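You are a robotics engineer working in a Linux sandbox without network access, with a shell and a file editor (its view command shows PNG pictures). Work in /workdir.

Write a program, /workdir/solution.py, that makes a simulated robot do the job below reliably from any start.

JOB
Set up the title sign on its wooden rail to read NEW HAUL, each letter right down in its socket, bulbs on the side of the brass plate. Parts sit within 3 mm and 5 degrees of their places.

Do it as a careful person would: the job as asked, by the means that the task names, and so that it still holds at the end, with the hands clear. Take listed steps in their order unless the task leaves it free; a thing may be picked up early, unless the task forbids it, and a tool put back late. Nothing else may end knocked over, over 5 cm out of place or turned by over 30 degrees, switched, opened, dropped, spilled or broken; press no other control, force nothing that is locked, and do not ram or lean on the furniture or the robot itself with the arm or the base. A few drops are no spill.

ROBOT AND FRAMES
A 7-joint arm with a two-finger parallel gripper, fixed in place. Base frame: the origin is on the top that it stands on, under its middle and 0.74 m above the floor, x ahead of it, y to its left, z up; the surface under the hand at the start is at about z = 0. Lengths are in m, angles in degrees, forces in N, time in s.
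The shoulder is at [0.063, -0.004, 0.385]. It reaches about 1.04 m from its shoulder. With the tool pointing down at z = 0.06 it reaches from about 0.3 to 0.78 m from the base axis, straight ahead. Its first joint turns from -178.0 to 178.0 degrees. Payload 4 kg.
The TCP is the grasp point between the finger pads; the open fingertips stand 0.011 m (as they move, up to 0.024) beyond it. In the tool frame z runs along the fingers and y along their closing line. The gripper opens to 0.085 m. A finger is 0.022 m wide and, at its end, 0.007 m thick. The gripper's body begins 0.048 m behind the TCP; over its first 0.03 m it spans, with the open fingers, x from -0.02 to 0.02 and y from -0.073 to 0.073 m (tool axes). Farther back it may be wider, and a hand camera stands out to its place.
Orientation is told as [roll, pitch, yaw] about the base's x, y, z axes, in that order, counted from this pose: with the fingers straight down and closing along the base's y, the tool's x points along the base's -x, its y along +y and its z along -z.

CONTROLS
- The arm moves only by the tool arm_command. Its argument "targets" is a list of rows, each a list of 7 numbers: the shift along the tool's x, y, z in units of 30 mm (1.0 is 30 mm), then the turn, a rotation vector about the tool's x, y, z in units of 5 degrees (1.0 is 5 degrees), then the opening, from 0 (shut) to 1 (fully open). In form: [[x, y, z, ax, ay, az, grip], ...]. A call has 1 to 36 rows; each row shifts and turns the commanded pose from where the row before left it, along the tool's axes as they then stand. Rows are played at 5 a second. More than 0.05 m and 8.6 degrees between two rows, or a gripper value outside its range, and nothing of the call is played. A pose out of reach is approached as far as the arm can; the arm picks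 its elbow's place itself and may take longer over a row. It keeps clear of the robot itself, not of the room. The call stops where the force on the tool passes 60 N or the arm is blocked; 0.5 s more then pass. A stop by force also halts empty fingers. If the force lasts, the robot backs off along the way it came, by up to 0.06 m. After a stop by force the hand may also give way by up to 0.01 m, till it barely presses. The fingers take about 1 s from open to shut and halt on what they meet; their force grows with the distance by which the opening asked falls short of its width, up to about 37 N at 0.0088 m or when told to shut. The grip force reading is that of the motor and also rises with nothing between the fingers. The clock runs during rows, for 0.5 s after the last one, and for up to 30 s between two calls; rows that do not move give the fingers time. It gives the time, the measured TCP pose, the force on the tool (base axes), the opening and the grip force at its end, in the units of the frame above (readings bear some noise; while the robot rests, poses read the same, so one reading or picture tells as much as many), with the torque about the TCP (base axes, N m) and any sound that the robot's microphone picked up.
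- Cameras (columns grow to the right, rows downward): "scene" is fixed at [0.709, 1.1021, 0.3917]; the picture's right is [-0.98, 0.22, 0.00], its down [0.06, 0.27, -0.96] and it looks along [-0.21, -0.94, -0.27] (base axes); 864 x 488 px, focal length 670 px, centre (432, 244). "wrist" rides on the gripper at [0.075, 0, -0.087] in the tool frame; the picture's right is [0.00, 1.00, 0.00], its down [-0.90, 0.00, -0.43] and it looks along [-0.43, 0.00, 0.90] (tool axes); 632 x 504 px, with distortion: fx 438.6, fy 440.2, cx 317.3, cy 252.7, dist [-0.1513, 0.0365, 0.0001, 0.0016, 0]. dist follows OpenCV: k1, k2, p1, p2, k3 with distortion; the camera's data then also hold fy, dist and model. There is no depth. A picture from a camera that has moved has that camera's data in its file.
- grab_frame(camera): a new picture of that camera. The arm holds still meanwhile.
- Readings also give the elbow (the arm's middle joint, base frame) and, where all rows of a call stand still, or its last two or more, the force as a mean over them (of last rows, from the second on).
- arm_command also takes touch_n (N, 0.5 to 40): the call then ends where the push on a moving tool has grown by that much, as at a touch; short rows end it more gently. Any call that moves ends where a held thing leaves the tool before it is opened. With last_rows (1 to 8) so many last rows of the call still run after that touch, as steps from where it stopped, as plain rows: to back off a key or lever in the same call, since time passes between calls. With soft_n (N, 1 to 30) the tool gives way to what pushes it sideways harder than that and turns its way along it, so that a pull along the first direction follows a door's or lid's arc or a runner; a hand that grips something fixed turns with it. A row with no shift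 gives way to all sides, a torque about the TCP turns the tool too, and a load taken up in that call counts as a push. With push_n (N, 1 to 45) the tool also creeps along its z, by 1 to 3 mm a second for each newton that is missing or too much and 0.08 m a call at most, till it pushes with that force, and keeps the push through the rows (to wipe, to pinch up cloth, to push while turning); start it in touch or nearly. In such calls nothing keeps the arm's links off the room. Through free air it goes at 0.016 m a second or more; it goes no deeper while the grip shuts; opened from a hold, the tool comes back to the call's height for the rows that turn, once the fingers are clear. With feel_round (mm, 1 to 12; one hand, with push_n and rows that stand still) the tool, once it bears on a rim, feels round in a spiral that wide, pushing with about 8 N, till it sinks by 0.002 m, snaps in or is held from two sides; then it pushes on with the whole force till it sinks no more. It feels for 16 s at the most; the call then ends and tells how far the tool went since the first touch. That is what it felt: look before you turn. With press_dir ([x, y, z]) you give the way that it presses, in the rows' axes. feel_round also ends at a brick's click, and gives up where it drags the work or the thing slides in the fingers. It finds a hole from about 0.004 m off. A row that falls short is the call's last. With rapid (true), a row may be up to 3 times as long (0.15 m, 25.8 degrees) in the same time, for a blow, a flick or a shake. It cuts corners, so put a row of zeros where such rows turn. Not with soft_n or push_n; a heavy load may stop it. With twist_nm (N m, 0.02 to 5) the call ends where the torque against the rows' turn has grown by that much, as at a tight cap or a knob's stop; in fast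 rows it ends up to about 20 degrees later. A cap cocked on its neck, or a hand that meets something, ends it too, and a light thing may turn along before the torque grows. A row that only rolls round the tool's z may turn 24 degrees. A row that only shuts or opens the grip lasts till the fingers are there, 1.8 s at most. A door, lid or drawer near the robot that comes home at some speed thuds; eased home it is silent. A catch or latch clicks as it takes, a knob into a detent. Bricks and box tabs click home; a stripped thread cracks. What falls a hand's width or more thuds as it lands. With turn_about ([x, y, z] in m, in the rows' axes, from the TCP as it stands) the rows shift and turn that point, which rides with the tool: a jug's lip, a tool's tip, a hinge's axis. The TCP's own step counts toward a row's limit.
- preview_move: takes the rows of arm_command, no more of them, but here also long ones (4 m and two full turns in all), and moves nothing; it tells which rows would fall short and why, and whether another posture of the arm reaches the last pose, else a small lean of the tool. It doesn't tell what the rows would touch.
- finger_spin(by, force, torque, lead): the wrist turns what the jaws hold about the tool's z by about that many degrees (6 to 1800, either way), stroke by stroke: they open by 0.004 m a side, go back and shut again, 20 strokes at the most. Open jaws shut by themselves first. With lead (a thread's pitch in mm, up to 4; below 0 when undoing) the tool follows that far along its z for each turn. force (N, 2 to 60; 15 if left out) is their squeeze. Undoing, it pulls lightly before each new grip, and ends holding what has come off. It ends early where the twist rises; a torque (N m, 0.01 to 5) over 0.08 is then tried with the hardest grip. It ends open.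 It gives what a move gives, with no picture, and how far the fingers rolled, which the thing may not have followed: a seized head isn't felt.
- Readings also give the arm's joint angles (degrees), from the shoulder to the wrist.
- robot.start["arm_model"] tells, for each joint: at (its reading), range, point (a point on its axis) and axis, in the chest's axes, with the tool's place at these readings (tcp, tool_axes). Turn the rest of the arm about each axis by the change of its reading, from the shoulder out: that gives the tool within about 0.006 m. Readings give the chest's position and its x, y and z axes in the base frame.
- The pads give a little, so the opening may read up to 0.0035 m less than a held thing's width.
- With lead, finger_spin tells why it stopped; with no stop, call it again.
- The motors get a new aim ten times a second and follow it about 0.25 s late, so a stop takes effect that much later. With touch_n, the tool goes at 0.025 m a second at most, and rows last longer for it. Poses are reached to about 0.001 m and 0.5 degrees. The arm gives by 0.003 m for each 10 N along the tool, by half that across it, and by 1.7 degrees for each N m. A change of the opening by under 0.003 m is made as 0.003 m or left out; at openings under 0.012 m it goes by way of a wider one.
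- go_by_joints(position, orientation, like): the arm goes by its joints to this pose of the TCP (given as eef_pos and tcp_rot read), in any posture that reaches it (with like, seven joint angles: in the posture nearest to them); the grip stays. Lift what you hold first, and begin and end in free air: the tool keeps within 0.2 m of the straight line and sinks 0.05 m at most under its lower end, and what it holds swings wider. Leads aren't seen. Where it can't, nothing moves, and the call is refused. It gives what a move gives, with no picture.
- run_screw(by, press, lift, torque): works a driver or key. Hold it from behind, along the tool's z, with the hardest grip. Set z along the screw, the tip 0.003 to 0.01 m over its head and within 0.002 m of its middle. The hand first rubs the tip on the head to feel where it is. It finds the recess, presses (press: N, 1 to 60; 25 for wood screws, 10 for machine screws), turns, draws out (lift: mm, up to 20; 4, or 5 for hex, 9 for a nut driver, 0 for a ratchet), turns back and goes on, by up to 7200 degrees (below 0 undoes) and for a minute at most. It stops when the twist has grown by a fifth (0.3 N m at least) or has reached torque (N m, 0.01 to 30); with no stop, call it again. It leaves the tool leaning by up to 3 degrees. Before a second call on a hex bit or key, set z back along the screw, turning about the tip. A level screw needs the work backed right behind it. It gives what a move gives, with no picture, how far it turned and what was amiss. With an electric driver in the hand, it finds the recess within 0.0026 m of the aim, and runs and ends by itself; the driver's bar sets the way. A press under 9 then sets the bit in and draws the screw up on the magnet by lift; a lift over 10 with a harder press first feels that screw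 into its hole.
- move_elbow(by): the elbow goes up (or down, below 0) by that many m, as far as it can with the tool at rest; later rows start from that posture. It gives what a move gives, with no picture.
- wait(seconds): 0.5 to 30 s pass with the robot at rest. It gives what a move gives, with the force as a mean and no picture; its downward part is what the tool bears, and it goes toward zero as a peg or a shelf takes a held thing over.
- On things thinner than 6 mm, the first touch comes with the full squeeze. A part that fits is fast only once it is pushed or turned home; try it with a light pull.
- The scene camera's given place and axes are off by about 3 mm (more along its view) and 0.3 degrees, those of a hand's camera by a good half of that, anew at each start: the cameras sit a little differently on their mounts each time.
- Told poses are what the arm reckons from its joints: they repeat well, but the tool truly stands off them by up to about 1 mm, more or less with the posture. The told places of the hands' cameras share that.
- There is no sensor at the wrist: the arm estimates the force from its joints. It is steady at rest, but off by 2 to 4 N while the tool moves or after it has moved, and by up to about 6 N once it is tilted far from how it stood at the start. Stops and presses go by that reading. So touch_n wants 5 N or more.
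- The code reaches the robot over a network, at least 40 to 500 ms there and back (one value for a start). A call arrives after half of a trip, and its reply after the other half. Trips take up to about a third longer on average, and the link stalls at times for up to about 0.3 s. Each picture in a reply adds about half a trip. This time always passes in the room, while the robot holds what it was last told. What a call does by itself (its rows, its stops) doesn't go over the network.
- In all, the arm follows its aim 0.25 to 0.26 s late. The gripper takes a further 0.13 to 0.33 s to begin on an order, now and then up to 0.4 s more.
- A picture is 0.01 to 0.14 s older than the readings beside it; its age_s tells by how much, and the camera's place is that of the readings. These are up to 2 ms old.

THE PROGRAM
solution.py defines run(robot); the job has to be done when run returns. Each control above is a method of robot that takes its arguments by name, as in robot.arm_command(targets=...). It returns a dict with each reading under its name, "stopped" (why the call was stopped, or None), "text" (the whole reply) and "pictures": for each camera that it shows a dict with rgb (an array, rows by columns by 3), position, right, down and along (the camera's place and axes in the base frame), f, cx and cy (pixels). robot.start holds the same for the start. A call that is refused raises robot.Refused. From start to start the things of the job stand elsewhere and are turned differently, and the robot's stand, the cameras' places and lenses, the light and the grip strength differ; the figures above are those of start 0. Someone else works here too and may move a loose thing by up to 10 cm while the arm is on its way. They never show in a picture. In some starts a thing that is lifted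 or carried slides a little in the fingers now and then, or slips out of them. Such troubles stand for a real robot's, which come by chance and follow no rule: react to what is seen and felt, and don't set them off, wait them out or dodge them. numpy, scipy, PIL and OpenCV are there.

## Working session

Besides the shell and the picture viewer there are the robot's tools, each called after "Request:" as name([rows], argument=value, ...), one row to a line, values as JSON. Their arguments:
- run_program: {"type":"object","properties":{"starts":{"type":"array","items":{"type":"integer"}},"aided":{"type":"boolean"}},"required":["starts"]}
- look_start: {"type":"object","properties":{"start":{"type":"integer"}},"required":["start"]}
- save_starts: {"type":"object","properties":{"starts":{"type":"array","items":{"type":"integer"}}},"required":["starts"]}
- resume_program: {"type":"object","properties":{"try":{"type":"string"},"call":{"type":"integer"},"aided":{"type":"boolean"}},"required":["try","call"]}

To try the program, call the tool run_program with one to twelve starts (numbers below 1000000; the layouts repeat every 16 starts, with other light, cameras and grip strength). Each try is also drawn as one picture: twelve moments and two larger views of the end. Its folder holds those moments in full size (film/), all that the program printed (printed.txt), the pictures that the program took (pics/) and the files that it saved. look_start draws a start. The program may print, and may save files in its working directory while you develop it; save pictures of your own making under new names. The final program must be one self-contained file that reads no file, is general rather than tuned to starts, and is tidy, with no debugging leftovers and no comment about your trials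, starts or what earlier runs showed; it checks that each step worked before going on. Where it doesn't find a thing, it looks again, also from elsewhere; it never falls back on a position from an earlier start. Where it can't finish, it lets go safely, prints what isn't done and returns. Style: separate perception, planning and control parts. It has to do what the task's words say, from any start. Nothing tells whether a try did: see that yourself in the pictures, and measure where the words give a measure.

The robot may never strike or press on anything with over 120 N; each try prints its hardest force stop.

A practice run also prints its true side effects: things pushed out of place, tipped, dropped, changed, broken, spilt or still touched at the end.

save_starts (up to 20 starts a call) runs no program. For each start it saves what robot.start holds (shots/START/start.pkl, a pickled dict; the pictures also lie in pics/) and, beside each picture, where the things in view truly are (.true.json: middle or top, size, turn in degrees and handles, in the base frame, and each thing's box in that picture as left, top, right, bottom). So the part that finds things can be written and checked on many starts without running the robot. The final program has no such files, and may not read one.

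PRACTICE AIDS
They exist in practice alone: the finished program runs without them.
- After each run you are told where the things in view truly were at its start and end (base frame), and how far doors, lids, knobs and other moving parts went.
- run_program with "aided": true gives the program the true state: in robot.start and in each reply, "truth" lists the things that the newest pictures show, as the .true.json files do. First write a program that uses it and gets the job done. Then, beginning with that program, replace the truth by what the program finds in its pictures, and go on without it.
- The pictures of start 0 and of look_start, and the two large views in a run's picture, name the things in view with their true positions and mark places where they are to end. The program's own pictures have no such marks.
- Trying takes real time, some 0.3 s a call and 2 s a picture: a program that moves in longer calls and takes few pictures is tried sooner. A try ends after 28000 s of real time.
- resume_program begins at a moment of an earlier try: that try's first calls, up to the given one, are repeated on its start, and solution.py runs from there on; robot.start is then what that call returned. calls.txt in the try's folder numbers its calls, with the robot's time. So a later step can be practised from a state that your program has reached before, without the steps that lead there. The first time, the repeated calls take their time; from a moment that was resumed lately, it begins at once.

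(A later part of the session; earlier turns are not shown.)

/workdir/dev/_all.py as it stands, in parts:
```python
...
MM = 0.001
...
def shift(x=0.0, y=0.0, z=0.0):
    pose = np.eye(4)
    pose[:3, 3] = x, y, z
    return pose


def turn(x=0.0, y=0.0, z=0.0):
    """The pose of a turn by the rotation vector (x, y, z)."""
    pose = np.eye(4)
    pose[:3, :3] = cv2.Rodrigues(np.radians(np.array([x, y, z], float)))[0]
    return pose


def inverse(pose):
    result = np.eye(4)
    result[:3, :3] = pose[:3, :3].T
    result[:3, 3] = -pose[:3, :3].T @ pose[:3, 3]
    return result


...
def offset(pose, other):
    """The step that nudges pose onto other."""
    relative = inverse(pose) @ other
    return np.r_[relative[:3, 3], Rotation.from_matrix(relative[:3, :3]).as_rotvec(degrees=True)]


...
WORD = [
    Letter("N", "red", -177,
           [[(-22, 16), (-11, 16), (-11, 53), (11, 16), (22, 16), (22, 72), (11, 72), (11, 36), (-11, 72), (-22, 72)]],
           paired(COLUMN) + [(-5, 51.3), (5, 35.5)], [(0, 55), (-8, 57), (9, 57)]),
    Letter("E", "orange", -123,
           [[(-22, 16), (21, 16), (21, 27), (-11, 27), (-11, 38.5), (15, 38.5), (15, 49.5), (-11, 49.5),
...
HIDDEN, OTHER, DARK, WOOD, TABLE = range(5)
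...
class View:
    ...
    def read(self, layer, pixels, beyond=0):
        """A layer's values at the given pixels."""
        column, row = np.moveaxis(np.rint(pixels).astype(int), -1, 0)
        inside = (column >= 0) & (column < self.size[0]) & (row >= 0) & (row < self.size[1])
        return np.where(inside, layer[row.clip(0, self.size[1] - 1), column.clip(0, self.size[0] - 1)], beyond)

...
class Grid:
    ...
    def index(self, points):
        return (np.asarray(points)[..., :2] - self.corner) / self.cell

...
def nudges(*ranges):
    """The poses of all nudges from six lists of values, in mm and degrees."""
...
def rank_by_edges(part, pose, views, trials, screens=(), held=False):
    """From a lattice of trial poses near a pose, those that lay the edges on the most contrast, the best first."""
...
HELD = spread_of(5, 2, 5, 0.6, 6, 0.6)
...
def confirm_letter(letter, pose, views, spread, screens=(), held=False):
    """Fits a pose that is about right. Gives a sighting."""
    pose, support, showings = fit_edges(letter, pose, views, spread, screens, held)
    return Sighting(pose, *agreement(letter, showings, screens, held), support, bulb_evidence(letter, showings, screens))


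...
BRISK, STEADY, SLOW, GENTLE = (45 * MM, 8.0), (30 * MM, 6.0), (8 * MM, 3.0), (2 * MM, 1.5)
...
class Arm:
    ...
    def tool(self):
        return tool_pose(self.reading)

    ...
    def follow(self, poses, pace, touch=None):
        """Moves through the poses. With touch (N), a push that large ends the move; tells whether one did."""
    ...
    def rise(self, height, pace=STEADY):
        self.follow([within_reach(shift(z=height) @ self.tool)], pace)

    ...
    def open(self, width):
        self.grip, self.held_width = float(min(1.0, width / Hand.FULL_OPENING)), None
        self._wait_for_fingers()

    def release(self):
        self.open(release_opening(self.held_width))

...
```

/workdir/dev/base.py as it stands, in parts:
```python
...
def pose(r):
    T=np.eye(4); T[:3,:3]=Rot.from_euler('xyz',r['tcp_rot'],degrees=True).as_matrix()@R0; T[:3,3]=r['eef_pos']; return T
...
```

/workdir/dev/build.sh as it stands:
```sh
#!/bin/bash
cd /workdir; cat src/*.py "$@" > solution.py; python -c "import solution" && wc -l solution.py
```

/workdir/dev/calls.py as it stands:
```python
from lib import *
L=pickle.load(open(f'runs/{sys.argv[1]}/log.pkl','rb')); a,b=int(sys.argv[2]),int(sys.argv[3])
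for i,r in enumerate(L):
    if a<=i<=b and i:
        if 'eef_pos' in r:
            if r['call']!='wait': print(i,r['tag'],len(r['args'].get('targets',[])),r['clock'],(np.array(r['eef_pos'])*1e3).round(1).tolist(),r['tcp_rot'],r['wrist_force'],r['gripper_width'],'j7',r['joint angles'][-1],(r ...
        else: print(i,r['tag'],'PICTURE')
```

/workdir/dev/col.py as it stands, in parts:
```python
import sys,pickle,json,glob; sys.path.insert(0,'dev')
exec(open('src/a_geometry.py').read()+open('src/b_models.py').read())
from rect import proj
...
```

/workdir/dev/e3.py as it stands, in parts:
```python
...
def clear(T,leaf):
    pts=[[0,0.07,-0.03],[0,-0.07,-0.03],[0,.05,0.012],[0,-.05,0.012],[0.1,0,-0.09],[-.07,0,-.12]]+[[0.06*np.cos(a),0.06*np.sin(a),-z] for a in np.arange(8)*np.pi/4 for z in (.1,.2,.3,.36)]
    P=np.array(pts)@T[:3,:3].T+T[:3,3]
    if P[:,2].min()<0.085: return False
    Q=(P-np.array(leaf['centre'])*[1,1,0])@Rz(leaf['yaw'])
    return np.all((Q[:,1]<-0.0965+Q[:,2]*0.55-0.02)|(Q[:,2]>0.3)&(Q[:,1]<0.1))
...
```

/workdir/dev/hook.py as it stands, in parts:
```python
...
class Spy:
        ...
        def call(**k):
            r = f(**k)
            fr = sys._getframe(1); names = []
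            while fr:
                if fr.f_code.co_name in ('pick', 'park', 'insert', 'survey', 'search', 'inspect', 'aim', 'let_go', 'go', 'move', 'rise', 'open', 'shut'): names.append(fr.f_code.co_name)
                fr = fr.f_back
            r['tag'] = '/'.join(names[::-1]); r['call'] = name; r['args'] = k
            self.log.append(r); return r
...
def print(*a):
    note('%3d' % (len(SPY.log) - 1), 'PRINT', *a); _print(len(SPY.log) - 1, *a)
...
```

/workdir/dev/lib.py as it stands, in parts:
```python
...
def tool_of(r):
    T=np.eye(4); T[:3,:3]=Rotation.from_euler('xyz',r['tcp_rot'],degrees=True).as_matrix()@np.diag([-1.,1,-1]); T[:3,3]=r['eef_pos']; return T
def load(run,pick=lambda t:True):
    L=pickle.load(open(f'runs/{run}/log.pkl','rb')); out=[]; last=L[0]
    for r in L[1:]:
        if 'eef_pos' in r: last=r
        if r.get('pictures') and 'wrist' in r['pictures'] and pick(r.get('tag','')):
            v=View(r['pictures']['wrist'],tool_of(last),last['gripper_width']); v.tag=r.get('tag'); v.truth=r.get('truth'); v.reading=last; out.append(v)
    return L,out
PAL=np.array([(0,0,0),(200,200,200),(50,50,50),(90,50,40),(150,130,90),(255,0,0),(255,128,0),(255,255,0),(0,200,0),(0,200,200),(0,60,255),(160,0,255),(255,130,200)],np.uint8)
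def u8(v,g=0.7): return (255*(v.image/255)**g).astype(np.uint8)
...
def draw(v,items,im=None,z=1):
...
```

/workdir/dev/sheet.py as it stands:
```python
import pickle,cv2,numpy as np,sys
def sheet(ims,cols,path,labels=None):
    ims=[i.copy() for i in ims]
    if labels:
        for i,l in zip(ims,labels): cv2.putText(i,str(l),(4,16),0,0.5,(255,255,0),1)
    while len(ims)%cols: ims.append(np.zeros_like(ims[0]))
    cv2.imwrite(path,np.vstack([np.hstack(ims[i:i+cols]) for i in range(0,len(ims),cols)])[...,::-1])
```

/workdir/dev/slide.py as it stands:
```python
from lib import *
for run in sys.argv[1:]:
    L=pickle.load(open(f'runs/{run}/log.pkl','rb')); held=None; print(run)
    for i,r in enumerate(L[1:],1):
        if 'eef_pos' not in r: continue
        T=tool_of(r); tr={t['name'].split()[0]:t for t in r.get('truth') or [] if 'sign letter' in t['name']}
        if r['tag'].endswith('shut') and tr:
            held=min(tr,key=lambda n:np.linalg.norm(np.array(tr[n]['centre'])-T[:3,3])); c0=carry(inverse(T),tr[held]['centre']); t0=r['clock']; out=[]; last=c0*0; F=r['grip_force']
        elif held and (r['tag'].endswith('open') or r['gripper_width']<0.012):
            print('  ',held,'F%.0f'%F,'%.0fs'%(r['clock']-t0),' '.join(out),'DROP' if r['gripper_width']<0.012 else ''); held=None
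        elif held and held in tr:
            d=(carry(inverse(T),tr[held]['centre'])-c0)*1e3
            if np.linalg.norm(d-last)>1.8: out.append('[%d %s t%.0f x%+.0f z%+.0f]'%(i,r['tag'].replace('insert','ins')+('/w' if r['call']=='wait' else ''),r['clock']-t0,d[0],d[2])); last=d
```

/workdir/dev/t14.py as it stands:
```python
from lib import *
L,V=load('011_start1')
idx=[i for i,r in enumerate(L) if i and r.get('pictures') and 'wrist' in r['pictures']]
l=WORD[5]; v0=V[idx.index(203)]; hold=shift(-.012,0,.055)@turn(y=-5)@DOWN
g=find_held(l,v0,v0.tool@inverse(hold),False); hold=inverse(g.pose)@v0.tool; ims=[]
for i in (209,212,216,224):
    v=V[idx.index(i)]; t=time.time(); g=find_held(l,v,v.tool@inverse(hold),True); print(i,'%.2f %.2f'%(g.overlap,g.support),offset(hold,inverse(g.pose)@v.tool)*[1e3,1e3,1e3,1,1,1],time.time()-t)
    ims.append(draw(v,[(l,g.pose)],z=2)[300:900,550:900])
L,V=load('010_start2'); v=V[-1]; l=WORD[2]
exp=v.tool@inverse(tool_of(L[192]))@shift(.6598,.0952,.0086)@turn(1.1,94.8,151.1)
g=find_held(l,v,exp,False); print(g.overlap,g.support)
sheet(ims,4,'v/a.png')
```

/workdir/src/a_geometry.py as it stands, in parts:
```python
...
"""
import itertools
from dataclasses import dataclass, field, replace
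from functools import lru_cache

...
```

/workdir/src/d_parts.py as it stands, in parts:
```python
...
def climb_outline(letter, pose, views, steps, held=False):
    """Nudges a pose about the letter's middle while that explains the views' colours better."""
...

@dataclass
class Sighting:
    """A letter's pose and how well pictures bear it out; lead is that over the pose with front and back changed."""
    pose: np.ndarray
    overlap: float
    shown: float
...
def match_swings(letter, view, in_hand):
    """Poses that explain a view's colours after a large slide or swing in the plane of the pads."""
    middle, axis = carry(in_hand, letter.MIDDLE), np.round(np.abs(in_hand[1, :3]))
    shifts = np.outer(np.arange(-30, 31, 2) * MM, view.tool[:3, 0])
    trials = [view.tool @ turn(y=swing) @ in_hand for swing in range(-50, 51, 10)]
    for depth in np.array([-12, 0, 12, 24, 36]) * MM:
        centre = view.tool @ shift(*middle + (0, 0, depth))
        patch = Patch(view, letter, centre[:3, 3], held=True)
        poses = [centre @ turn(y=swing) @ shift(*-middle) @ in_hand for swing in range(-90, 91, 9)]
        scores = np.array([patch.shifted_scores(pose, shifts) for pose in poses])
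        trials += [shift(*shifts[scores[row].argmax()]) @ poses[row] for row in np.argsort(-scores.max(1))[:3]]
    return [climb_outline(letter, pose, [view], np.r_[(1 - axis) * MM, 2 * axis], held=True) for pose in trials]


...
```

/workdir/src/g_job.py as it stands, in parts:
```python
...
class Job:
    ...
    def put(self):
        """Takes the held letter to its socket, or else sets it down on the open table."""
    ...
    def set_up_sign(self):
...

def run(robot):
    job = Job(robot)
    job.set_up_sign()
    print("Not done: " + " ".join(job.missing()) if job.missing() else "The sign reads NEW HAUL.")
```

View /workdir/v/a.png

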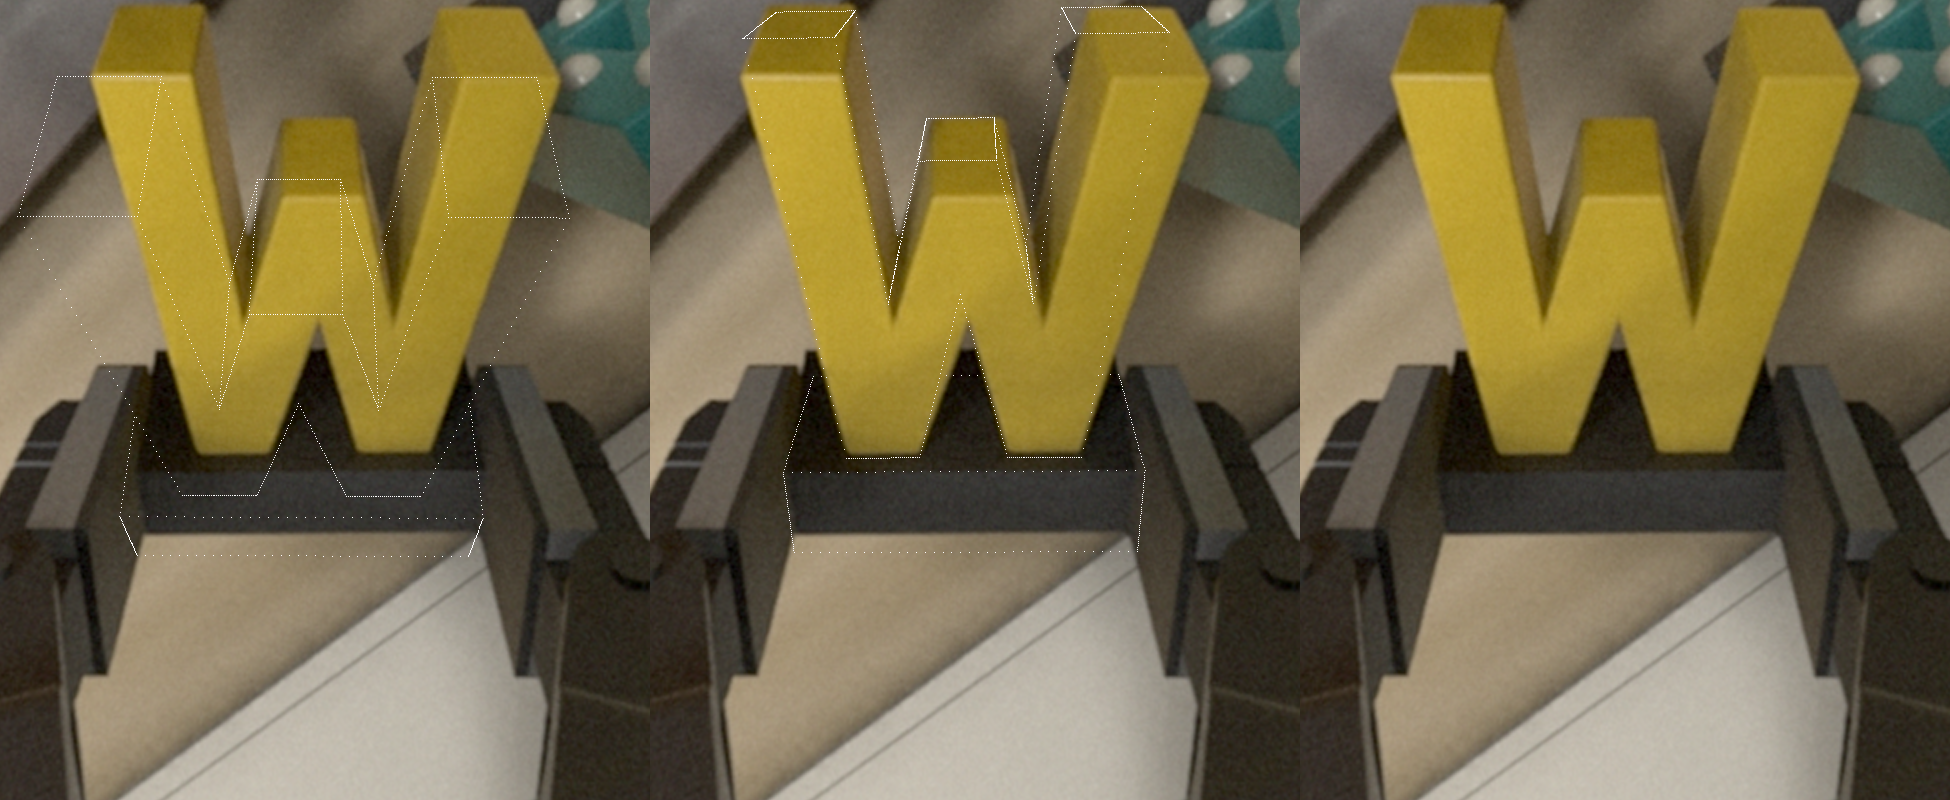

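```bash
cd /workdir && cat > dev/t15.py <<'E'
from lib import *
L,V=load('010_start2'); v=V[-1]; l=WORD[2]
exp=v.tool@inverse(tool_of(L[192]))@shift(.6598,.0952,.0086)@turn(1.1,94.8,151.1)
ih=inverse(v.tool)@exp
res=[]
t=time.time()
for sw in range(-60,61,20):
    base=v.tool@turn(y=sw)@ih
    lat=v.tool@nudges(np.arange(-24,24.1,1),0,np.arange(-20,30.1,1.5),0,np.arange(-10,10.1,2),0)@turn(y=sw)@ih
    for p in rank_by_edges(l,base,[v],lat,held=True)[:3]:
        g=confirm_letter(l,p,[v],HELD,held=True); res.append(g); print(sw,'%.2f %.2f'%(g.overlap,g.support),offset(np.eye(4),inverse(v.tool)@g.pose@inverse(ih))*[1e3,1e3,1e3,1,1,1])
print(time.time()-t)
g=max(res,key=lambda s:s.merit); sheet([draw(v,[(l,g.pose)],z=2)[300:1100,400:1050]],1,'v/a.png')
E
python dev/t15.py
```

```text
-60 0.48 0.42 [  7.145  -0.426  17.083   0.208 -63.91   -0.351]
-60 0.38 0.47 [ -4.404   0.577  29.939   0.019 -61.386  -0.407]
-60 0.51 0.41 [  9.911   0.044  14.132   0.195 -65.925  -0.375]
-40 0.49 0.40 [-14.098   0.092  31.494   0.114 -24.91   -0.732]
-40 0.78 0.35 [  6.364   0.576   9.353  -0.096 -27.867  -0.581]
-40 0.40 0.36 [ -7.548   0.756  31.505   0.201 -49.606  -0.416]
-20 0.80 0.39 [  0.955   0.476  12.261   0.116 -19.701  -0.445]
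-20 0.66 0.41 [ -5.593   0.997  20.221  -0.275 -21.07   -0.44 ]
-20 0.75 0.44 [ -1.721   0.307  14.85    0.397 -18.582  -0.353]
0 0.90 0.37 [ 5.616  0.773  2.051  0.22  -8.056 -0.776]
0 0.80 0.42 [10.095  0.342 -2.479  0.623 -8.991 -0.602]
0 0.86 0.36 [ 8.037  0.302 -0.287 -0.168 -8.473 -0.259]
20 0.11 0.29 [-25.931   0.491  19.593   0.236  21.978  -0.267]
20 0.14 0.25 [-11.925   0.283   3.287   0.2    21.446  -0.368]
20 0.13 0.25 [-16.724  -0.332   8.993  -0.2    21.403  -0.012]
40 0.12 0.29 [-12.951  -0.169  13.16   -0.05   31.214  -0.31 ]
40 0.34 0.32 [ 9.099  0.305 19.853  0.073 39.355 -0.315]
40 0.12 0.29 [-10.161   0.059   8.484   0.305  31.178  -0.199]
60 0.39 0.25 [22.3    0.248 29.474 -0.006 58.281 -0.049]
60 0.38 0.26 [23.511  0.217 25.375 -0.46  58.614 -0.265]
60 0.37 0.27 [16.837  0.388 26.178 -0.053 49.881 -0.278]
3.76253342628479
```

```bash
cd /workdir && python - <<'E'
p='src/d_parts.py'; s=open(p).read()
s=s.replace("np.r_[(1 - axis) * MM, 2 * axis]","np.r_[MM, MM, MM, 2 * axis]")
open(p,'w').write(s)
E
python dev/t14.py; sed -i 's/trials = \[view.tool @ turn(y=swing) @ in_hand for swing in range(-50, 51, 10)\]/trials = []/' src/d_parts.py; python dev/t14.py
```

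```text
209 0.96 0.90 [-21.314   0.597 -10.061  -0.402  39.184   0.072] 1.607240915298462
212 0.93 0.97 [-21.11    0.984  -9.973  -0.392  38.706   0.057] 1.6297485828399658
216 0.92 0.93 [-21.381  -0.441  -9.945  -0.34   38.975   0.026] 1.6611199378967285
224 0.96 0.92 [-21.088   0.146 -10.811  -0.48   39.27    0.097] 1.5928504467010498
0.9963741414379623 0.9334763948497854
209 0.96 0.90 [-21.314   0.597 -10.061  -0.402  39.184   0.072] 1.0841448307037354
212 0.93 0.97 [-21.11    0.984  -9.973  -0.392  38.706   0.057] 1.0884275436401367
216 0.92 0.93 [-21.381  -0.441  -9.945  -0.34   38.975   0.026] 1.1403048038482666
224 0.96 0.92 [-21.088   0.146 -10.811  -0.48   39.27    0.097] 1.0733590126037598
0.9963484803776924 0.9324618736383442
```

```bash
cd /workdir && python - <<'E'
p='src/d_parts.py'; s=open(p).read()
s=s.replace("    trials = []\n    for depth in np.array([-12","    for depth in np.array([-12")
s=s.replace('''        trials += [shift(*shifts[scores[row].argmax()]) @ poses[row] for row in np.argsort(-scores.max(1))[:3]]
    return [climb_outline(letter, pose, [view], np.r_[MM, MM, MM, 2 * axis], held=True) for pose in trials]
''','''        for row in np.argsort(-scores.max(1))[:3]:
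            pose = shift(*shifts[scores[row].argmax()]) @ poses[row]
            yield climb_outline(letter, pose, [view], np.r_[MM, MM, MM, 2 * axis], held=True)
''')
s=s.replace("> 12\n\n\n\n@dataclass","> 12\n\n\n@dataclass")
open(p,'w').write(s)
p='src/g_job.py'; s=open(p).read()
s=s.replace('''

def run(robot):
    job = Job(robot)
    job.set_up_sign()
''','''
    def withdraw(self):
        """Sets down what is still held, on the open table if that can be done, and takes the hand clear."""
        with suppress(Trouble):
            if self.load:
                self.load.seating = False
                self.put()
        with suppress(Trouble):
            if self.load:
                self.arm.follow([shift(z=-self.arm.tool[2, 3]) @ self.arm.tool], SLOW, touch=6)
                self.arm.release()
            self.arm.rise(max(0.02, 0.25 - self.arm.tool[2, 3]))


def run(robot):
    job = Job(robot)
    job.set_up_sign()
    job.withdraw()
''')
open(p,'w').write(s)
p='src/a_geometry.py'; s=open(p).read()
s=s.replace("import itertools\n","import itertools\nfrom contextlib import suppress\n")
open(p,'w').write(s)
E
python dev/t14.py | tail -1; dev/build.sh dev/hook.py; df -h /workdir | tail -1; du -sh runs
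```

```text
0.9963484803776924 0.9324618736383442
1726 solution.py
/dev/vda        252G  2.2G   79G   3% /
683M	runs
```

Request:
run_program(starts=[3,5,7,10,11,12], aided=true)

```text
start 3: the program ran to its end; ended at 603 s after 259 calls; force stops 0; side effects: none; picture: runs/012_start3/film.png
truly, at the start (base frame, m): sign rail middle [0.493, 0.129, 0.015], turned -136.0 degrees; red sign letter middle [0.276, 0.124, 0.036], turned 24.0 degrees; orange sign letter middle [0.416, 0.256, 0.036], turned 6.0 degrees; yellow sign letter middle [0.536, 0.064, 0.036], turned -132.0 degrees; green sign letter middle [0.404, -0.109, 0.036], turned 19.0 degrees; teal sign letter middle [0.648, 0.085, 0.036], turned 12.0 degrees; blue sign letter middle [0.512, 0.358, 0.036], turned -71.0 degrees; purple sign letter middle [0.481, 0.233, 0.036], turned -161.0 degrees; grey sign letter middle [0.516, -0.021, 0.036], turned -130.0 degrees; sign leaflet middle [0.683, -0.088, 0.133], turned -133.0 degrees; pink sign letter middle [0.343, 0.088, 0.036], turned -120.0 degrees; shock mount middle [0.24, -0.071, 0.022], turned -135.0 degrees; microphone body middle [0.272, -0.195, 0.046], turned -135.0 degrees
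truly, at the end (base frame, m): sign rail middle [0.493, 0.128, 0.015], turned -136.0 degrees; red sign letter middle [0.621, 0.251, 0.054], turned -136.0 degrees; orange sign letter middle [0.582, 0.213, 0.054], turned -136.0 degrees; yellow sign letter middle [0.543, 0.176, 0.054], turned -137.0 degrees; green sign letter middle [0.482, 0.117, 0.054], turned -136.0 degrees; teal sign letter middle [0.444, 0.08, 0.054], turned -136.0 degrees; blue sign letter middle [0.404, 0.042, 0.054], turned -136.0 degrees; purple sign letter middle [0.366, 0.005, 0.054], turned -137.0 degrees; pink sign letter middle [0.343, 0.088, 0.036], turned -120.0 degrees; grey sign letter middle [0.516, -0.021, 0.036], turned -130.0 degrees; shock mount middle [0.24, -0.071, 0.022], turned -135.0 degrees; microphone stem middle [0.159, -0.11, 0.023], turned -135.0 degrees; microphone body middle [0.272, -0.195, 0.046], turned -135.0 degrees
101 H: the hand has no room to take it
259 The sign reads NEW HAUL.
calls 260 clock 602.5 cpu 80

start 5: the program ran to its end; ended at 505 s after 268 calls; force stops 0; side effects: none; picture: runs/012_start5/film.png
truly, at the start (base frame, m): sign rail middle [0.543, 0.148, 0.015], turned -138.0 degrees; red sign letter middle [0.29, 0.202, 0.036], turned -95.0 degrees; orange sign letter middle [0.469, 0.237, 0.036], turned -20.0 degrees; yellow sign letter middle [0.683, 0.151, 0.036], turned 73.0 degrees; green sign letter middle [0.532, -0.039, 0.036], turned -130.0 degrees; teal sign letter middle [0.762, 0.231, 0.036], turned 53.0 degrees; blue sign letter middle [0.585, 0.417, 0.036], turned -75.0 degrees; purple sign letter middle [0.461, 0.348, 0.036], turned 144.0 degrees; pink sign letter middle [0.414, 0.159, 0.036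], turned -120.0 degrees; grey sign letter middle [0.587, 0.049, 0.036], turned -130.0 degrees; sign leaflet middle [0.749, -0.042, 0.133], turned -135.0 degrees; shock mount middle [0.311, 0.0, 0.022], turned -135.0 degrees; microphone body middle [0.343, -0.124, 0.046], turned -135.0 degrees; microphone stem middle [0.23, -0.039, 0.023], turned -135.0 degrees
truly, at the end (base frame, m): sign rail middle [0.542, 0.148, 0.015], turned -138.0 degrees; red sign letter middle [0.674, 0.266, 0.054], turned -138.0 degrees; orange sign letter middle [0.634, 0.23, 0.054], turned -138.0 degrees; yellow sign letter middle [0.594, 0.194, 0.054], turned -138.0 degrees; green sign letter middle [0.531, 0.138, 0.054], turned -138.0 degrees; teal sign letter middle [0.491, 0.101, 0.054], turned -138.0 degrees; blue sign letter middle [0.451, 0.066, 0.054], turned -138.0 degrees; purple sign letter middle [0.411, 0.029, 0.054], turned -138.0 degrees; pink sign letter middle [0.414, 0.159, 0.036], turned -120.0 degrees; shock mount middle [0.311, 0.0, 0.022], turned -135.0 degrees; grey sign letter middle [0.587, 0.049, 0.036], turned -130.0 degrees; microphone stem middle [0.23, -0.039, 0.023], turned -135.0 degrees; microphone body middle [0.343, -0.124, 0.046], turned -135.0 degrees; microphone capsule middle [0.159, -0.081, 0.009], turned -135.0 degrees
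truly, parts that move: light switch rocker turns from -7 (shut) to 7 (open) degrees: 7 at the start, 7 to 7 on the way, 7 at the end
268 The sign reads NEW HAUL.
calls 269 clock 504.5 cpu 87

start 7: the program ran to its end; ended at 484 s after 255 calls; force stops 0; side effects: none; picture: runs/012_start7/film.png
truly, at the start (base frame, m): sign rail middle [0.622, 0.226, 0.015], turned -135.0 degrees; red sign letter middle [0.374, 0.215, 0.036], turned -158.0 degrees; orange sign letter middle [0.539, 0.383, 0.036], turned 15.0 degrees; yellow sign letter middle [0.729, 0.182, 0.036], turned -72.0 degrees; green sign letter middle [0.558, 0.004, 0.036], turned 145.0 degrees; teal sign letter middle [0.783, 0.248, 0.036], turned 153.0 degrees; blue sign letter middle [0.588, 0.456, 0.036], turned -132.0 degrees; purple sign letter middle [0.47, 0.331, 0.036], turned 123.0 degrees; pink sign letter middle [0.484, 0.23, 0.036], turned -120.0 degrees; shock mount middle [0.382, 0.071, 0.022], turned -135.0 degrees; grey sign letter middle [0.658, 0.12, 0.036], turned -130.0 degrees; microphone stem middle [0.301, 0.032, 0.023], turned -135.0 degrees
truly, at the end (base frame, m): sign rail middle [0.62, 0.226, 0.015], turned -135.0 degrees; red sign letter middle [0.746, 0.351, 0.054], turned -135.0 degrees; orange sign letter middle [0.707, 0.313, 0.054], turned -135.0 degrees; yellow sign letter middle [0.67, 0.275, 0.054], turned -135.0 degrees; green sign letter middle [0.61, 0.215, 0.054], turned -135.0 degrees; teal sign letter middle [0.572, 0.177, 0.054], turned -135.0 degrees; blue sign letter middle [0.534, 0.139, 0.054], turned -135.0 degrees; purple sign letter middle [0.496, 0.101, 0.054], turned -135.0 degrees; pink sign letter middle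 [0.484, 0.23, 0.036], turned -120.0 degrees; shock mount middle [0.382, 0.071, 0.022], turned -135.0 degrees; grey sign letter middle [0.658, 0.12, 0.036], turned -130.0 degrees; microphone stem middle [0.301, 0.032, 0.023], turned -135.0 degrees; microphone body middle [0.414, -0.053, 0.046], turned -135.0 degrees; microphone capsule middle [0.23, -0.011, 0.009], turned -135.0 degrees; sign leaflet middle [0.82, 0.038, 0.133], turned -135.0 degrees
255 The sign reads NEW HAUL.
calls 256 clock 483.6 cpu 68

start 10: the program ran to its end; ended at 438 s after 240 calls; force stops 0; side effects: none; picture: runs/012_start10/film.png
truly, at the start (base frame, m): sign rail middle [0.532, 0.151, 0.015], turned -137.0 degrees; red sign letter middle [0.344, 0.098, 0.036], turned -173.0 degrees; orange sign letter middle [0.563, 0.308, 0.036], turned 24.0 degrees; yellow sign letter middle [0.685, 0.122, 0.036], turned -1.0 degrees; green sign letter middle [0.51, -0.026, 0.036], turned -167.0 degrees; teal sign letter middle [0.739, 0.215, 0.036], turned -40.0 degrees; blue sign letter middle [0.426, 0.358, 0.036], turned 9.0 degrees; purple sign letter middle [0.437, 0.242, 0.036], turned 164.0 degrees; microphone body middle [0.343, -0.124, 0.046], turned -135.0 degrees; sign leaflet middle [0.732, -0.056, 0.133], turned -132.0 degrees; grey sign letter middle [0.587, 0.049, 0.036], turned -130.0 degrees; shock mount middle [0.311, 0.0, 0.022], turned -135.0 degrees; microphone leaflet middle [0.409, -0.381, 0.133], turned -135.0 degrees; pink sign letter middle [0.414, 0.159, 0.036], turned -120.0 degrees; microphone stem middle [0.23, -0.039, 0.023], turned -135.0 degrees; microphone base middle [0.222, -0.193, 0.016], turned -135.0 degrees
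truly, at the end (base frame, m): sign rail middle [0.531, 0.151, 0.015], turned -137.0 degrees; red sign letter middle [0.661, 0.272, 0.054], turned -137.0 degrees; orange sign letter middle [0.621, 0.236, 0.054], turned -137.0 degrees; yellow sign letter middle [0.582, 0.199, 0.054], turned -137.0 degrees; green sign letter middle [0.52, 0.141, 0.054], turned -137.0 degrees; teal sign letter middle [0.48, 0.104, 0.054], turned -137.0 degrees; blue sign letter middle [0.442, 0.068, 0.054], turned -137.0 degrees; purple sign letter middle [0.402, 0.03, 0.054], turned -137.0 degrees; pink sign letter middle [0.414, 0.159, 0.036], turned -120.0 degrees; shock mount middle [0.311, 0.0, 0.022], turned -135.0 degrees; grey sign letter middle [0.587, 0.049, 0.036], turned -130.0 degrees; microphone stem middle [0.23, -0.039, 0.023], turned -135.0 degrees; microphone body middle [0.343, -0.124, 0.046], turned -135.0 degrees; microphone capsule middle [0.159, -0.081, 0.009], turned -135.0 degrees
240 The sign reads NEW HAUL.
calls 241 clock 438.4 cpu 51

start 11: the program ran to its end; ended at 2308 s after 909 calls; force stops 0; side effects: none; picture: runs/012_start11/film.png
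truly, at the start (base frame, m): sign rail middle [0.587, 0.191, 0.015], turned -135.0 degrees; red sign letter middle [0.348, 0.243, 0.036], turned 1.0 degrees; orange sign letter middle [0.532, 0.321, 0.036], turned -147.0 degrees; yellow sign letter middle [0.706, 0.142, 0.036], turned -31.0 degrees; green sign letter middle [0.493, -0.052, 0.036], turned 78.0 degrees; teal sign letter middle [0.761, 0.207, 0.036], turned -89.0 degrees; blue sign letter middle [0.542, 0.458, 0.036], turned -82.0 degrees; purple sign letter middle [0.483, 0.273, 0.036], turned -26.0 degrees; pink sign letter middle [0.449, 0.194, 0.036], turned -120.0 degrees; shock mount middle [0.346, 0.035, 0.022], turned -135.0 degrees
truly, at the end (base frame, m): sign rail middle [0.587, 0.19, 0.015], turned -135.0 degrees; red sign letter middle [0.712, 0.316, 0.054], turned -135.0 degrees; orange sign letter middle [0.674, 0.277, 0.054], turned -135.0 degrees; yellow sign letter middle [0.706, 0.142, 0.036], turned -31.0 degrees; green sign letter middle [0.577, 0.18, 0.054], turned -135.0 degrees; teal sign letter middle [0.539, 0.141, 0.054], turned -135.0 degrees; blue sign letter middle [0.5, 0.104, 0.054], turned -135.0 degrees; purple sign letter middle [0.462, 0.065, 0.054], turned -135.0 degrees; pink sign letter middle [0.449, 0.194, 0.036], turned -120.0 degrees; shock mount middle [0.346, 0.035, 0.022], turned -135.0 degrees; grey sign letter middle [0.622, 0.085, 0.036], turned -130.0 degrees; microphone stem middle [0.265, -0.004, 0.023], turned -135.0 degrees; microphone body middle [0.378, -0.088, 0.046], turned -135.0 degrees; microphone capsule middle [0.194, -0.046, 0.009], turned -135.0 degrees; sign leaflet middle [0.777, -0.015, 0.133], turned -135.0 degrees
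truly, parts that move: light switch rocker turns from -7 (shut) to 7 (open) degrees: 7 at the start, 7 to 7 on the way, 7 at the end
77 W: it is not where it was
100 W: it is not where it was
125 W: it is not where it was
148 W: it is not where it was
172 W: it is not where it was
195 W: it is not where it was
218 W: it is not where it was
241 W: it is not where it was
264 W: it is not where it was
289 W: it is not where it was
445 W: it is not where it was
471 W: it is not where it was
494 W: it is not where it was
518 W: it is not where it was
542 W: it is not where it was
565 W: it is not where it was
588 W: it is not where it was
611 W: it is not where it was
635 W: it is not where it was
658 W: it is not where it was
681 W: it is not where it was
706 W: it is not where it was
729 W: it is not where it was
752 W: it is not where it was
775 W: it is not where it was
798 W: it is not where it was
821 W: it is not where it was
844 W: it is not where it was
867 W: it is not where it was
890 W: it is not where it was
909 Not done: W
calls 910 clock 2307.7 cpu 572

start 12: the program ran to its end; ended at 518 s after 290 calls; force stops 0; side effects: none; picture: runs/012_start12/film.png
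truly, at the start (base frame, m): sign rail middle [0.551, 0.16, 0.015], turned -134.0 degrees; red sign letter middle [0.292, 0.099, 0.036], turned 16.0 degrees; orange sign letter middle [0.41, 0.316, 0.036], turned -90.0 degrees; yellow sign letter middle [0.678, 0.147, 0.036], turned -173.0 degrees; green sign letter middle [0.508, -0.013, 0.036], turned 16.0 degrees; teal sign letter middle [0.771, 0.256, 0.036], turned 100.0 degrees; blue sign letter middle [0.629, 0.47, 0.036], turned 11.0 degrees; purple sign letter middle [0.469, 0.25, 0.036], turned -13.0 degrees; pink sign letter middle [0.414, 0.159, 0.036], turned -120.0 degrees; grey sign letter middle [0.587, 0.049, 0.036], turned -130.0 degrees; shock mount middle [0.311, 0.0, 0.022], turned -135.0 degrees; sign leaflet middle [0.712, -0.038, 0.133], turned -137.0 degrees
truly, at the end (base frame, m): sign rail middle [0.551, 0.16, 0.015], turned -134.0 degrees; red sign letter middle [0.674, 0.287, 0.054], turned -134.0 degrees; orange sign letter middle [0.637, 0.248, 0.054], turned -134.0 degrees; yellow sign letter middle [0.6, 0.21, 0.054], turned -134.0 degrees; green sign letter middle [0.54, 0.149, 0.054], turned -134.0 degrees; teal sign letter middle [0.503, 0.11, 0.054], turned -134.0 degrees; blue sign letter middle [0.465, 0.072, 0.054], turned -134.0 degrees; purple sign letter middle [0.428, 0.033, 0.054], turned -134.0 degrees; pink sign letter middle [0.414, 0.159, 0.036], turned -120.0 degrees; shock mount middle [0.311, 0.0, 0.022], turned -135.0 degrees; grey sign letter middle [0.587, 0.049, 0.036], turned -130.0 degrees; microphone stem middle [0.23, -0.039, 0.023], turned -135.0 degrees; microphone body middle [0.343, -0.124, 0.046], turned -135.0 degrees; sign leaflet middle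 [0.712, -0.038, 0.133], turned -137.0 degrees; microphone capsule middle [0.159, -0.081, 0.009], turned -135.0 degrees
261 L: it caught on the socket's rim
290 The sign reads NEW HAUL.
calls 291 clock 518.4 cpu 67
```

```bash
cd /workdir && sed -n 1,200p runs/012_start11/notes.txt | grep -n "W" | head -20 | cut -c1-200; echo; grep -n " H" runs/012_start3/notes.txt | head -20 | cut -c1-200; echo; grep -n " L\| refit" runs/012_start12/notes.txt | tail -16 | cut -c1-200; python dev/slide.py 012_start3 012_start5 012_start7 012_start10 012_start12
```

```text
5: 10 find_standing W ov 0.99 sup 0.96 shown 2.1 bulbs 7 lead 13 at [706.4 141.4 -0.2 -0.1 -0.0 -31.0]
30: 72 plan_transfer W seat True cost 0.2 hold [9.0 0.0 -57.0 0.0 0.0 0.0] roll 0 open 40
31: 77 track_letter W ov 0.67 sup 0.95 shown 0.7 bulbs 0 lead 0 at [706.9 142.1 -0.2 -0.1 -0.2 -31.4] moved [0.1 0.9 -0.2 0.0 -0.2 -0.3]
32: 77 PRINT W: it is not where it was
35: 86 find_standing W ov 1.00 sup 0.95 shown 2.1 bulbs 5 lead 11 at [706.4 141.3 -0.2 0.0 -0.0 -30.4]
42: 96 find_at_socket W None
43: 96 find_standing W ov 0.97 sup 0.98 shown 2.3 bulbs 7 lead 10 at [706.3 141.6 -0.5 -0.2 0.1 -31.1]
44: 96 find_fallen W ov 0.97 sup 0.98 shown 2.3 bulbs 7 lead 10 at [706.3 141.5 -0.6 -0.3 0.1 -31.1]
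46: 96 plan_transfer W seat True cost 0.2 hold [9.0 0.0 -57.0 0.0 0.0 0.0] roll 0 open 40
47:100 track_letter W ov 0.66 sup 0.97 shown 0.7 bulbs 0 lead 0 at [706.6 142.0 -0.1 -0.1 -0.1 -31.3] moved [0.0 0.6 -0.1 -0.1 -0.2 -0.2]
48:100 PRINT W: it is not where it was
51:109 find_standing W ov 1.00 sup 0.96 shown 2.1 bulbs 5 lead 12 at [706.7 141.4 -0.2 0.0 -0.1 -30.5]
58:120 find_at_socket W None
59:120 find_standing W ov 0.97 sup 0.98 shown 2.3 bulbs 7 lead 11 at [706.2 141.4 -0.7 -0.2 0.1 -31.0]
60:120 find_fallen W ov 0.97 sup 0.98 shown 2.3 bulbs 7 lead 11 at [706.1 141.4 -0.8 -0.2 0.1 -31.0]
62:120 plan_transfer W seat True cost 0.2 hold [9.0 0.0 -57.0 0.0 0.0 0.0] roll 0 open 40
63:125 track_letter W ov 0.68 sup 0.94 shown 0.7 bulbs 0 lead 0 at [706.3 142.0 -0.1 -0.1 -0.2 -31.3] moved [-0.1 0.6 -0.1 -0.1 -0.2 -0.2]
64:125 PRINT W: it is not where it was
67:134 find_standing W ov 1.00 sup 0.96 shown 2.1 bulbs 5 lead 11 at [706.6 141.3 -0.5 0.0 -0.1 -30.3]
74:144 find_at_socket W None

6: 10 find_standing H ov 0.95 sup 0.78 shown 1.1 bulbs 0 lead 8 at [405.9 -105.7 -0.1 -0.0 0.0 18.8]
39:101 plan_transfer H NONE
40:101 PRINT H: the hand has no room to take it
44:111 find_standing H ov 0.99 sup 1.00 shown 1.2 bulbs 0 lead 8 at [406.6 -106.0 -0.4 -0.1 -0.0 19.1]
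50:121 find_at_socket H None
51:121 find_standing H ov 1.00 sup 0.92 shown 2.6 bulbs 6 lead 16 at [404.3 -107.9 -1.1 -0.0 0.0 19.1]
52:121 find_fallen H ov 1.00 sup 0.93 shown 2.6 bulbs 6 lead 16 at [404.3 -107.9 -1.4 -0.0 0.0 19.1]
54:121 plan_transfer H seat True cost 1.1 hold [-6.0 0.0 -55.0 -0.0 -5.0 -0.0] roll 0 open 40
55:125 track_letter H ov 1.00 sup 0.91 shown 0.7 bulbs 0 lead 0 at [405.8 -109.4 -0.4 0.1 -0.2 19.2] moved [1.0 -1.9 -0.4 0.0 -0.2 0.1]
56:128 track_letter H ov 0.95 sup 0.86 shown 0.8 bulbs 0 lead 0 at [405.8 -109.3 -0.1 0.1 -0.3 19.3] moved [-0.0 0.0 -0.1 0.0 -0.3 0.1]
57:134 find_held H ov 0.83 sup 0.81 moved [0.3 -0.5 0.2 0.0 -0.1 0.2]
58:139 find_held H ov 0.95 sup 0.83 moved [-1.1 -1.3 -0.3 -0.0 0.2 0.1]
60:142 find_held H ov 0.96 sup 0.79 moved [0.0 -0.1 0.4 -0.0 -0.1 -0.0]
62:148 find_held H ov 0.94 sup 0.74 moved [0.2 -0.4 -0.1 0.1 -0.0 0.1]
94:258 find_at_socket H ov 0.97 sup 0.96 shown 2.9 bulbs 27 lead 29 at [483.8 120.2 17.2 -0.1 -0.2 -136.2]
98:259 PRINT The sign reads NEW HAUL.

76:237 track_letter L ov 1.00 sup 0.85 shown 0.6 bulbs 0 lead 0 at [469.9 250.5 -1.5 0.0 0.0 -13.0] moved [0.4 1.4 -1.5 0.0 0.0 0.6]
77:240 track_letter L ov 1.00 sup 0.91 shown 0.6 bulbs 0 lead 0 at [469.5 250.4 -2.2 -0.1 -0.2 -12.9] moved [-0.3 -0.2 -2.2 -0.0 -0.2 0.1]
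78:246 find_held L ov 0.85 sup 0.95 moved [0.2 0.4 -2.8 -0.3 -0.7 -0.3]
79:252 find_held L ov 0.99 sup 0.88 moved [-0.1 -1.3 1.1 -0.1 0.3 -0.1]
80:252 refit_rail sup 0.76 moved [-0.2 0.3 -1.3 -0.0 -0.1 0.0]
81:255 find_held L ov 0.99 sup 0.92 moved [0.1 -0.2 -0.6 0.1 0.5 0.0]
82:255 refit_rail sup 0.87 moved [0.7 0.8 0.6 0.0 -0.3 -0.0]
83:261 find_held L ov 0.99 sup 0.98 moved [-0.5 0.2 -0.1 0.0 0.3 0.0]
84:261 PRINT L: it caught on the socket's rim
85:267 find_held L ov 0.99 sup 0.90 moved [0.8 0.2 -0.1 0.0 -0.3 0.0]
86:267 refit_rail sup 0.89 moved [-0.3 -0.9 -2.3 0.0 -0.1 -0.0]
87:270 find_held L ov 0.99 sup 0.96 moved [-0.3 0.0 0.0 0.0 0.1 0.0]
88:270 refit_rail sup 0.86 moved [-0.3 0.2 -2.2 0.0 -0.2 -0.0]
89:276 find_held L ov 1.00 sup 0.84 moved [-0.4 -0.3 0.4 -0.0 0.2 -0.0]
90:289 refit_rail sup 0.93 moved [-1.7 0.9 -2.1 0.0 -0.0 0.1]
97:289 find_at_socket L ov 0.99 sup 0.99 shown 1.3 bulbs 11 lead 35 at [429.7 32.2 15.4 -0.1 -0.3 -133.6]
012_start3
   red F29 48s  
   orange F29 43s  
   yellow F28 35s  
   green F29 40s  
   teal F29 39s  
   blue F29 36s  
   purple F29 57s  
012_start5
   red F26 27s  
   orange F26 30s [56 ins/go/move t11 x+1 z+2] 
   yellow F26 35s  
   green F26 27s [124 pick/rise t2 x+7 z+35] 
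   teal F26 33s [163 pick/rise t2 x-1 z+6] [166 ins/go t6 x-2 z+13] [167 ins/go t14 x-2 z+19] 
   blue F26 28s  
   purple F25 43s  
012_start7
   red F32 49s  
   orange F32 36s  
   yellow F32 28s  
   green F32 33s  
   teal F32 35s [176 ins/w t32 x+2 z+0] 
   blue F32 27s  
   purple F32 41s  
012_start10
   red F21 39s  
   orange F21 31s  
   yellow F21 32s  
   green F21 26s  
   teal F21 28s  
   blue F21 34s [184 ins/aim/w t21 x-0 z+2] 
   purple F21 48s  
012_start12
   red F35 30s [25 ins/go t11 x+1 z-0] 
   orange F36 27s  
   yellow F36 36s  
   green F36 33s [129 ins/go t12 x-1 z+0] 
   teal F34 22s [162 park/go t10 x+1 z+0] 
   teal F36 33s [191 ins/aim/w t21 x+1 z+0] 
   blue F36 33s  
   purple F36 52s  
```

```bash
cd /workdir && cat > dev/show.py <<'E'
from lib import *
# show.py RUN call... : picture and kinds with true poses of upright letters
L,V=load(sys.argv[1]); idx=[i for i,r in enumerate(L) if i and r.get('pictures') and 'wrist' in r['pictures']]
ims=[]
for c in sys.argv[2:]:
    v=V[idx.index(int(c))]; ims+=[u8(v),PAL[v.kinds]]
sheet(ims,2 if len(ims)<5 else 4,'v/a.png')
E
python dev/show.py 012_start11 77
```

```text
(no output)
```

View /workdir/v/a.png

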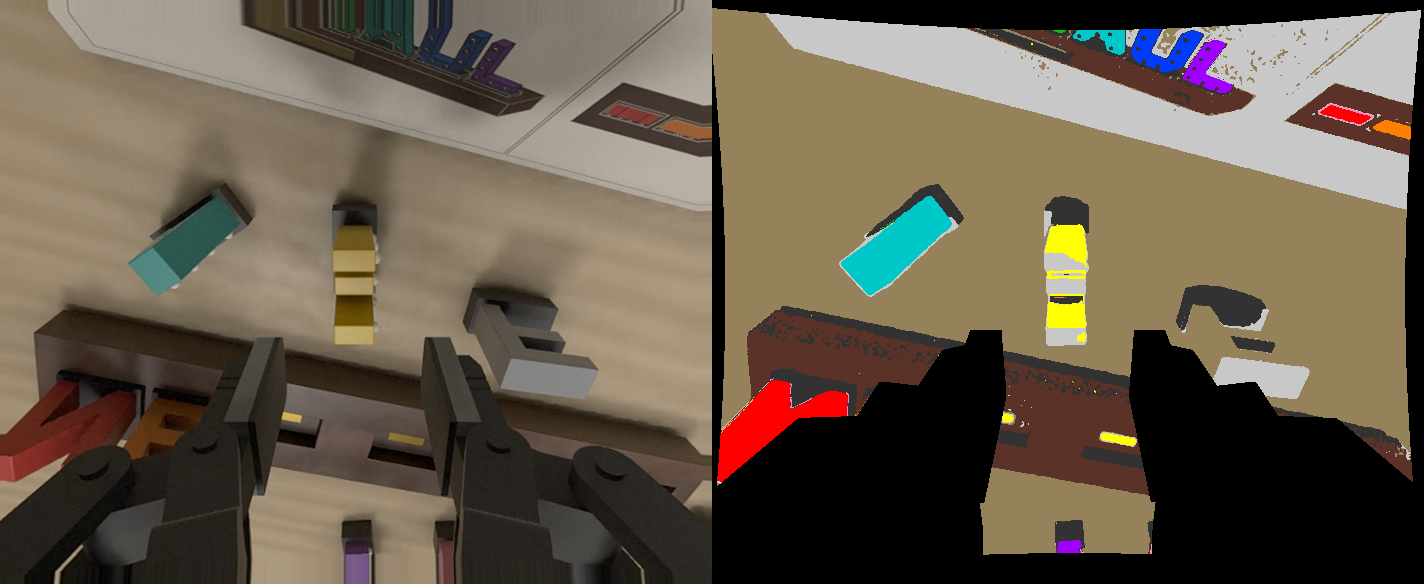

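```bash
cd /workdir && cat > dev/t16.py <<'E'
from lib import *
L,V=load('012_start11'); idx=[i for i,r in enumerate(L) if i and r.get('pictures') and 'wrist' in r['pictures']]
v=V[idx.index(77)]
sm=cv2.GaussianBlur(v.image,(0,0),.9)+3; t=np.log(sm[...,[0,2]]/sm[...,[1]]); tt=np.median(t[v.kinds==TABLE],0)
for p in [(350,260),(352,286),(352,335),(352,240),(352,315),(530,340),(540,375)]: print(p,t[p[1],p[0]]-tt,sm[p[1],p[0]].max()/v.level)
print(np.percentile(t[v.kinds==TABLE]-tt,[0.1,1,50,99,99.9],axis=0))
E
python dev/t16.py; python dev/calls.py 012_start12 247 278
```

```text
(350, 260) [ 0.036 -0.358] 1.2029831
(352, 286) [ 0.019 -0.265] 1.280574
(352, 335) [ 0.018 -0.346] 1.4304771
(352, 240) [ 0.136 -1.087] 0.6490942
(352, 315) [ 0.235 -2.383] 0.5838951
(530, 340) [-0.07   0.139] 0.12198092
(540, 375) [-0.144  0.258] 0.8671815
[[-0.092 -0.137]
 [-0.069 -0.065]
 [ 0.     0.   ]
 [ 0.025  0.122]
 [ 0.059  0.134]]
247 insert/go 3 443.9 [457.4, 252.3, 180.5] [0.0, 5.2, 167.0] [-0.4, 1.3, -0.8] 0.0179 j7 -39.8 
248 insert/go 32 450.9 [445.9, 49.9, 179.7] [8.3, -1.9, 57.1] [-1.6, 2.7, 1.4] 0.0179 j7 -91.4 
249 insert/go 3 452.2 [439.7, 32.6, 179.7] [9.9, -0.6, 46.4] [0.0, 1.1, 1.8] 0.0179 j7 -97.0 
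250 insert/go/move 1 453.0 [438.9, 33.1, 172.5] [9.5, -0.3, 45.9] [0.5, 1.2, 2.6] 0.0179 j7 -97.2 
252 insert/aim PICTURE
253 insert/move 10 457.4 [441.0, 32.2, 100.3] [9.6, -0.2, 46.5] [-2.1, 0.8, 2.0] 0.0179 j7 -89.6 
255 insert/aim PICTURE
256 insert/move 1 459.9 [441.9, 31.1, 103.3] [9.6, 0.5, 46.5] [-2.8, 0.4, 1.8] 0.0179 j7 -91.0 
257 insert 7 461.9 [441.4, 32.0, 89.1] [9.7, 0.5, 46.5] [-1.3, 1.1, 3.4] 0.0179 j7 -89.6 
258 insert 12 464.9 [437.3, 39.3, 85.6] [-0.5, 5.2, 46.2] [-0.3, -0.3, 3.7] 0.0179 j7 -98.2 
259 insert 7 466.2 [437.0, 39.7, 85.1] [-0.3, 5.2, 46.2] [-0.7, 0.1, 1.5] 0.0179 j7 -98.2 stopped in row 4: the force on the tool changed by as much as was aske
261 insert PICTURE
262 insert/rise 4 469.4 [437.1, 39.6, 115.7] [-0.3, 5.7, 46.1] [0.2, 1.3, -0.2] 0.0179 j7 -101.8 
263 insert/go 3 470.9 [437.5, 39.9, 180.3] [-0.3, 5.7, 46.1] [0.1, 1.3, -0.3] 0.0179 j7 -107.7 
264 insert/go 4 472.3 [441.3, 32.5, 179.6] [9.8, 0.5, 46.6] [-1.0, 0.3, 0.1] 0.0179 j7 -97.0 
265 insert/go/move 1 473.1 [441.0, 32.5, 171.8] [9.8, 0.5, 46.5] [-1.3, 1.0, 1.9] 0.0179 j7 -96.3 
267 insert/aim PICTURE
268 insert/move 9 477.3 [440.1, 33.5, 99.9] [9.4, 0.2, 46.5] [-0.6, 3.2, 1.4] 0.0179 j7 -89.0 
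270 insert/aim PICTURE
271 insert/move 1 480.1 [439.6, 33.6, 99.9] [9.7, 0.5, 46.2] [-0.4, 2.2, 0.6] 0.0179 j7 -89.5 
272 insert 7 482.0 [441.5, 34.1, 86.9] [9.7, 0.5, 46.2] [0.0, 0.7, 2.3] 0.0179 j7 -88.5 
273 insert 14 485.4 [437.3, 40.7, 81.9] [-0.2, 5.6, 46.2] [-0.5, 0.0, 2.7] 0.0179 j7 -97.1 
274 insert 7 487.6 [436.9, 40.9, 73.6] [-0.2, 5.6, 46.2] [-0.3, -0.4, 3.2] 0.0179 j7 -96.4 stopped in row 7: the force on the tool changed by as much as was aske
276 insert PICTURE
277 insert/let_go/open 3 491.0 [436.8, 41.0, 73.5] [-0.2, 5.6, 46.2] [-0.2, -0.2, 2.5] 0.0296 j7 -96.4 
278 insert/let_go/rise 8 493.1 [436.2, 42.2, 134.0] [-0.2, 5.5, 46.2] [-0.7, 1.8, 0.6] 0.0296 j7 -102.1 
```

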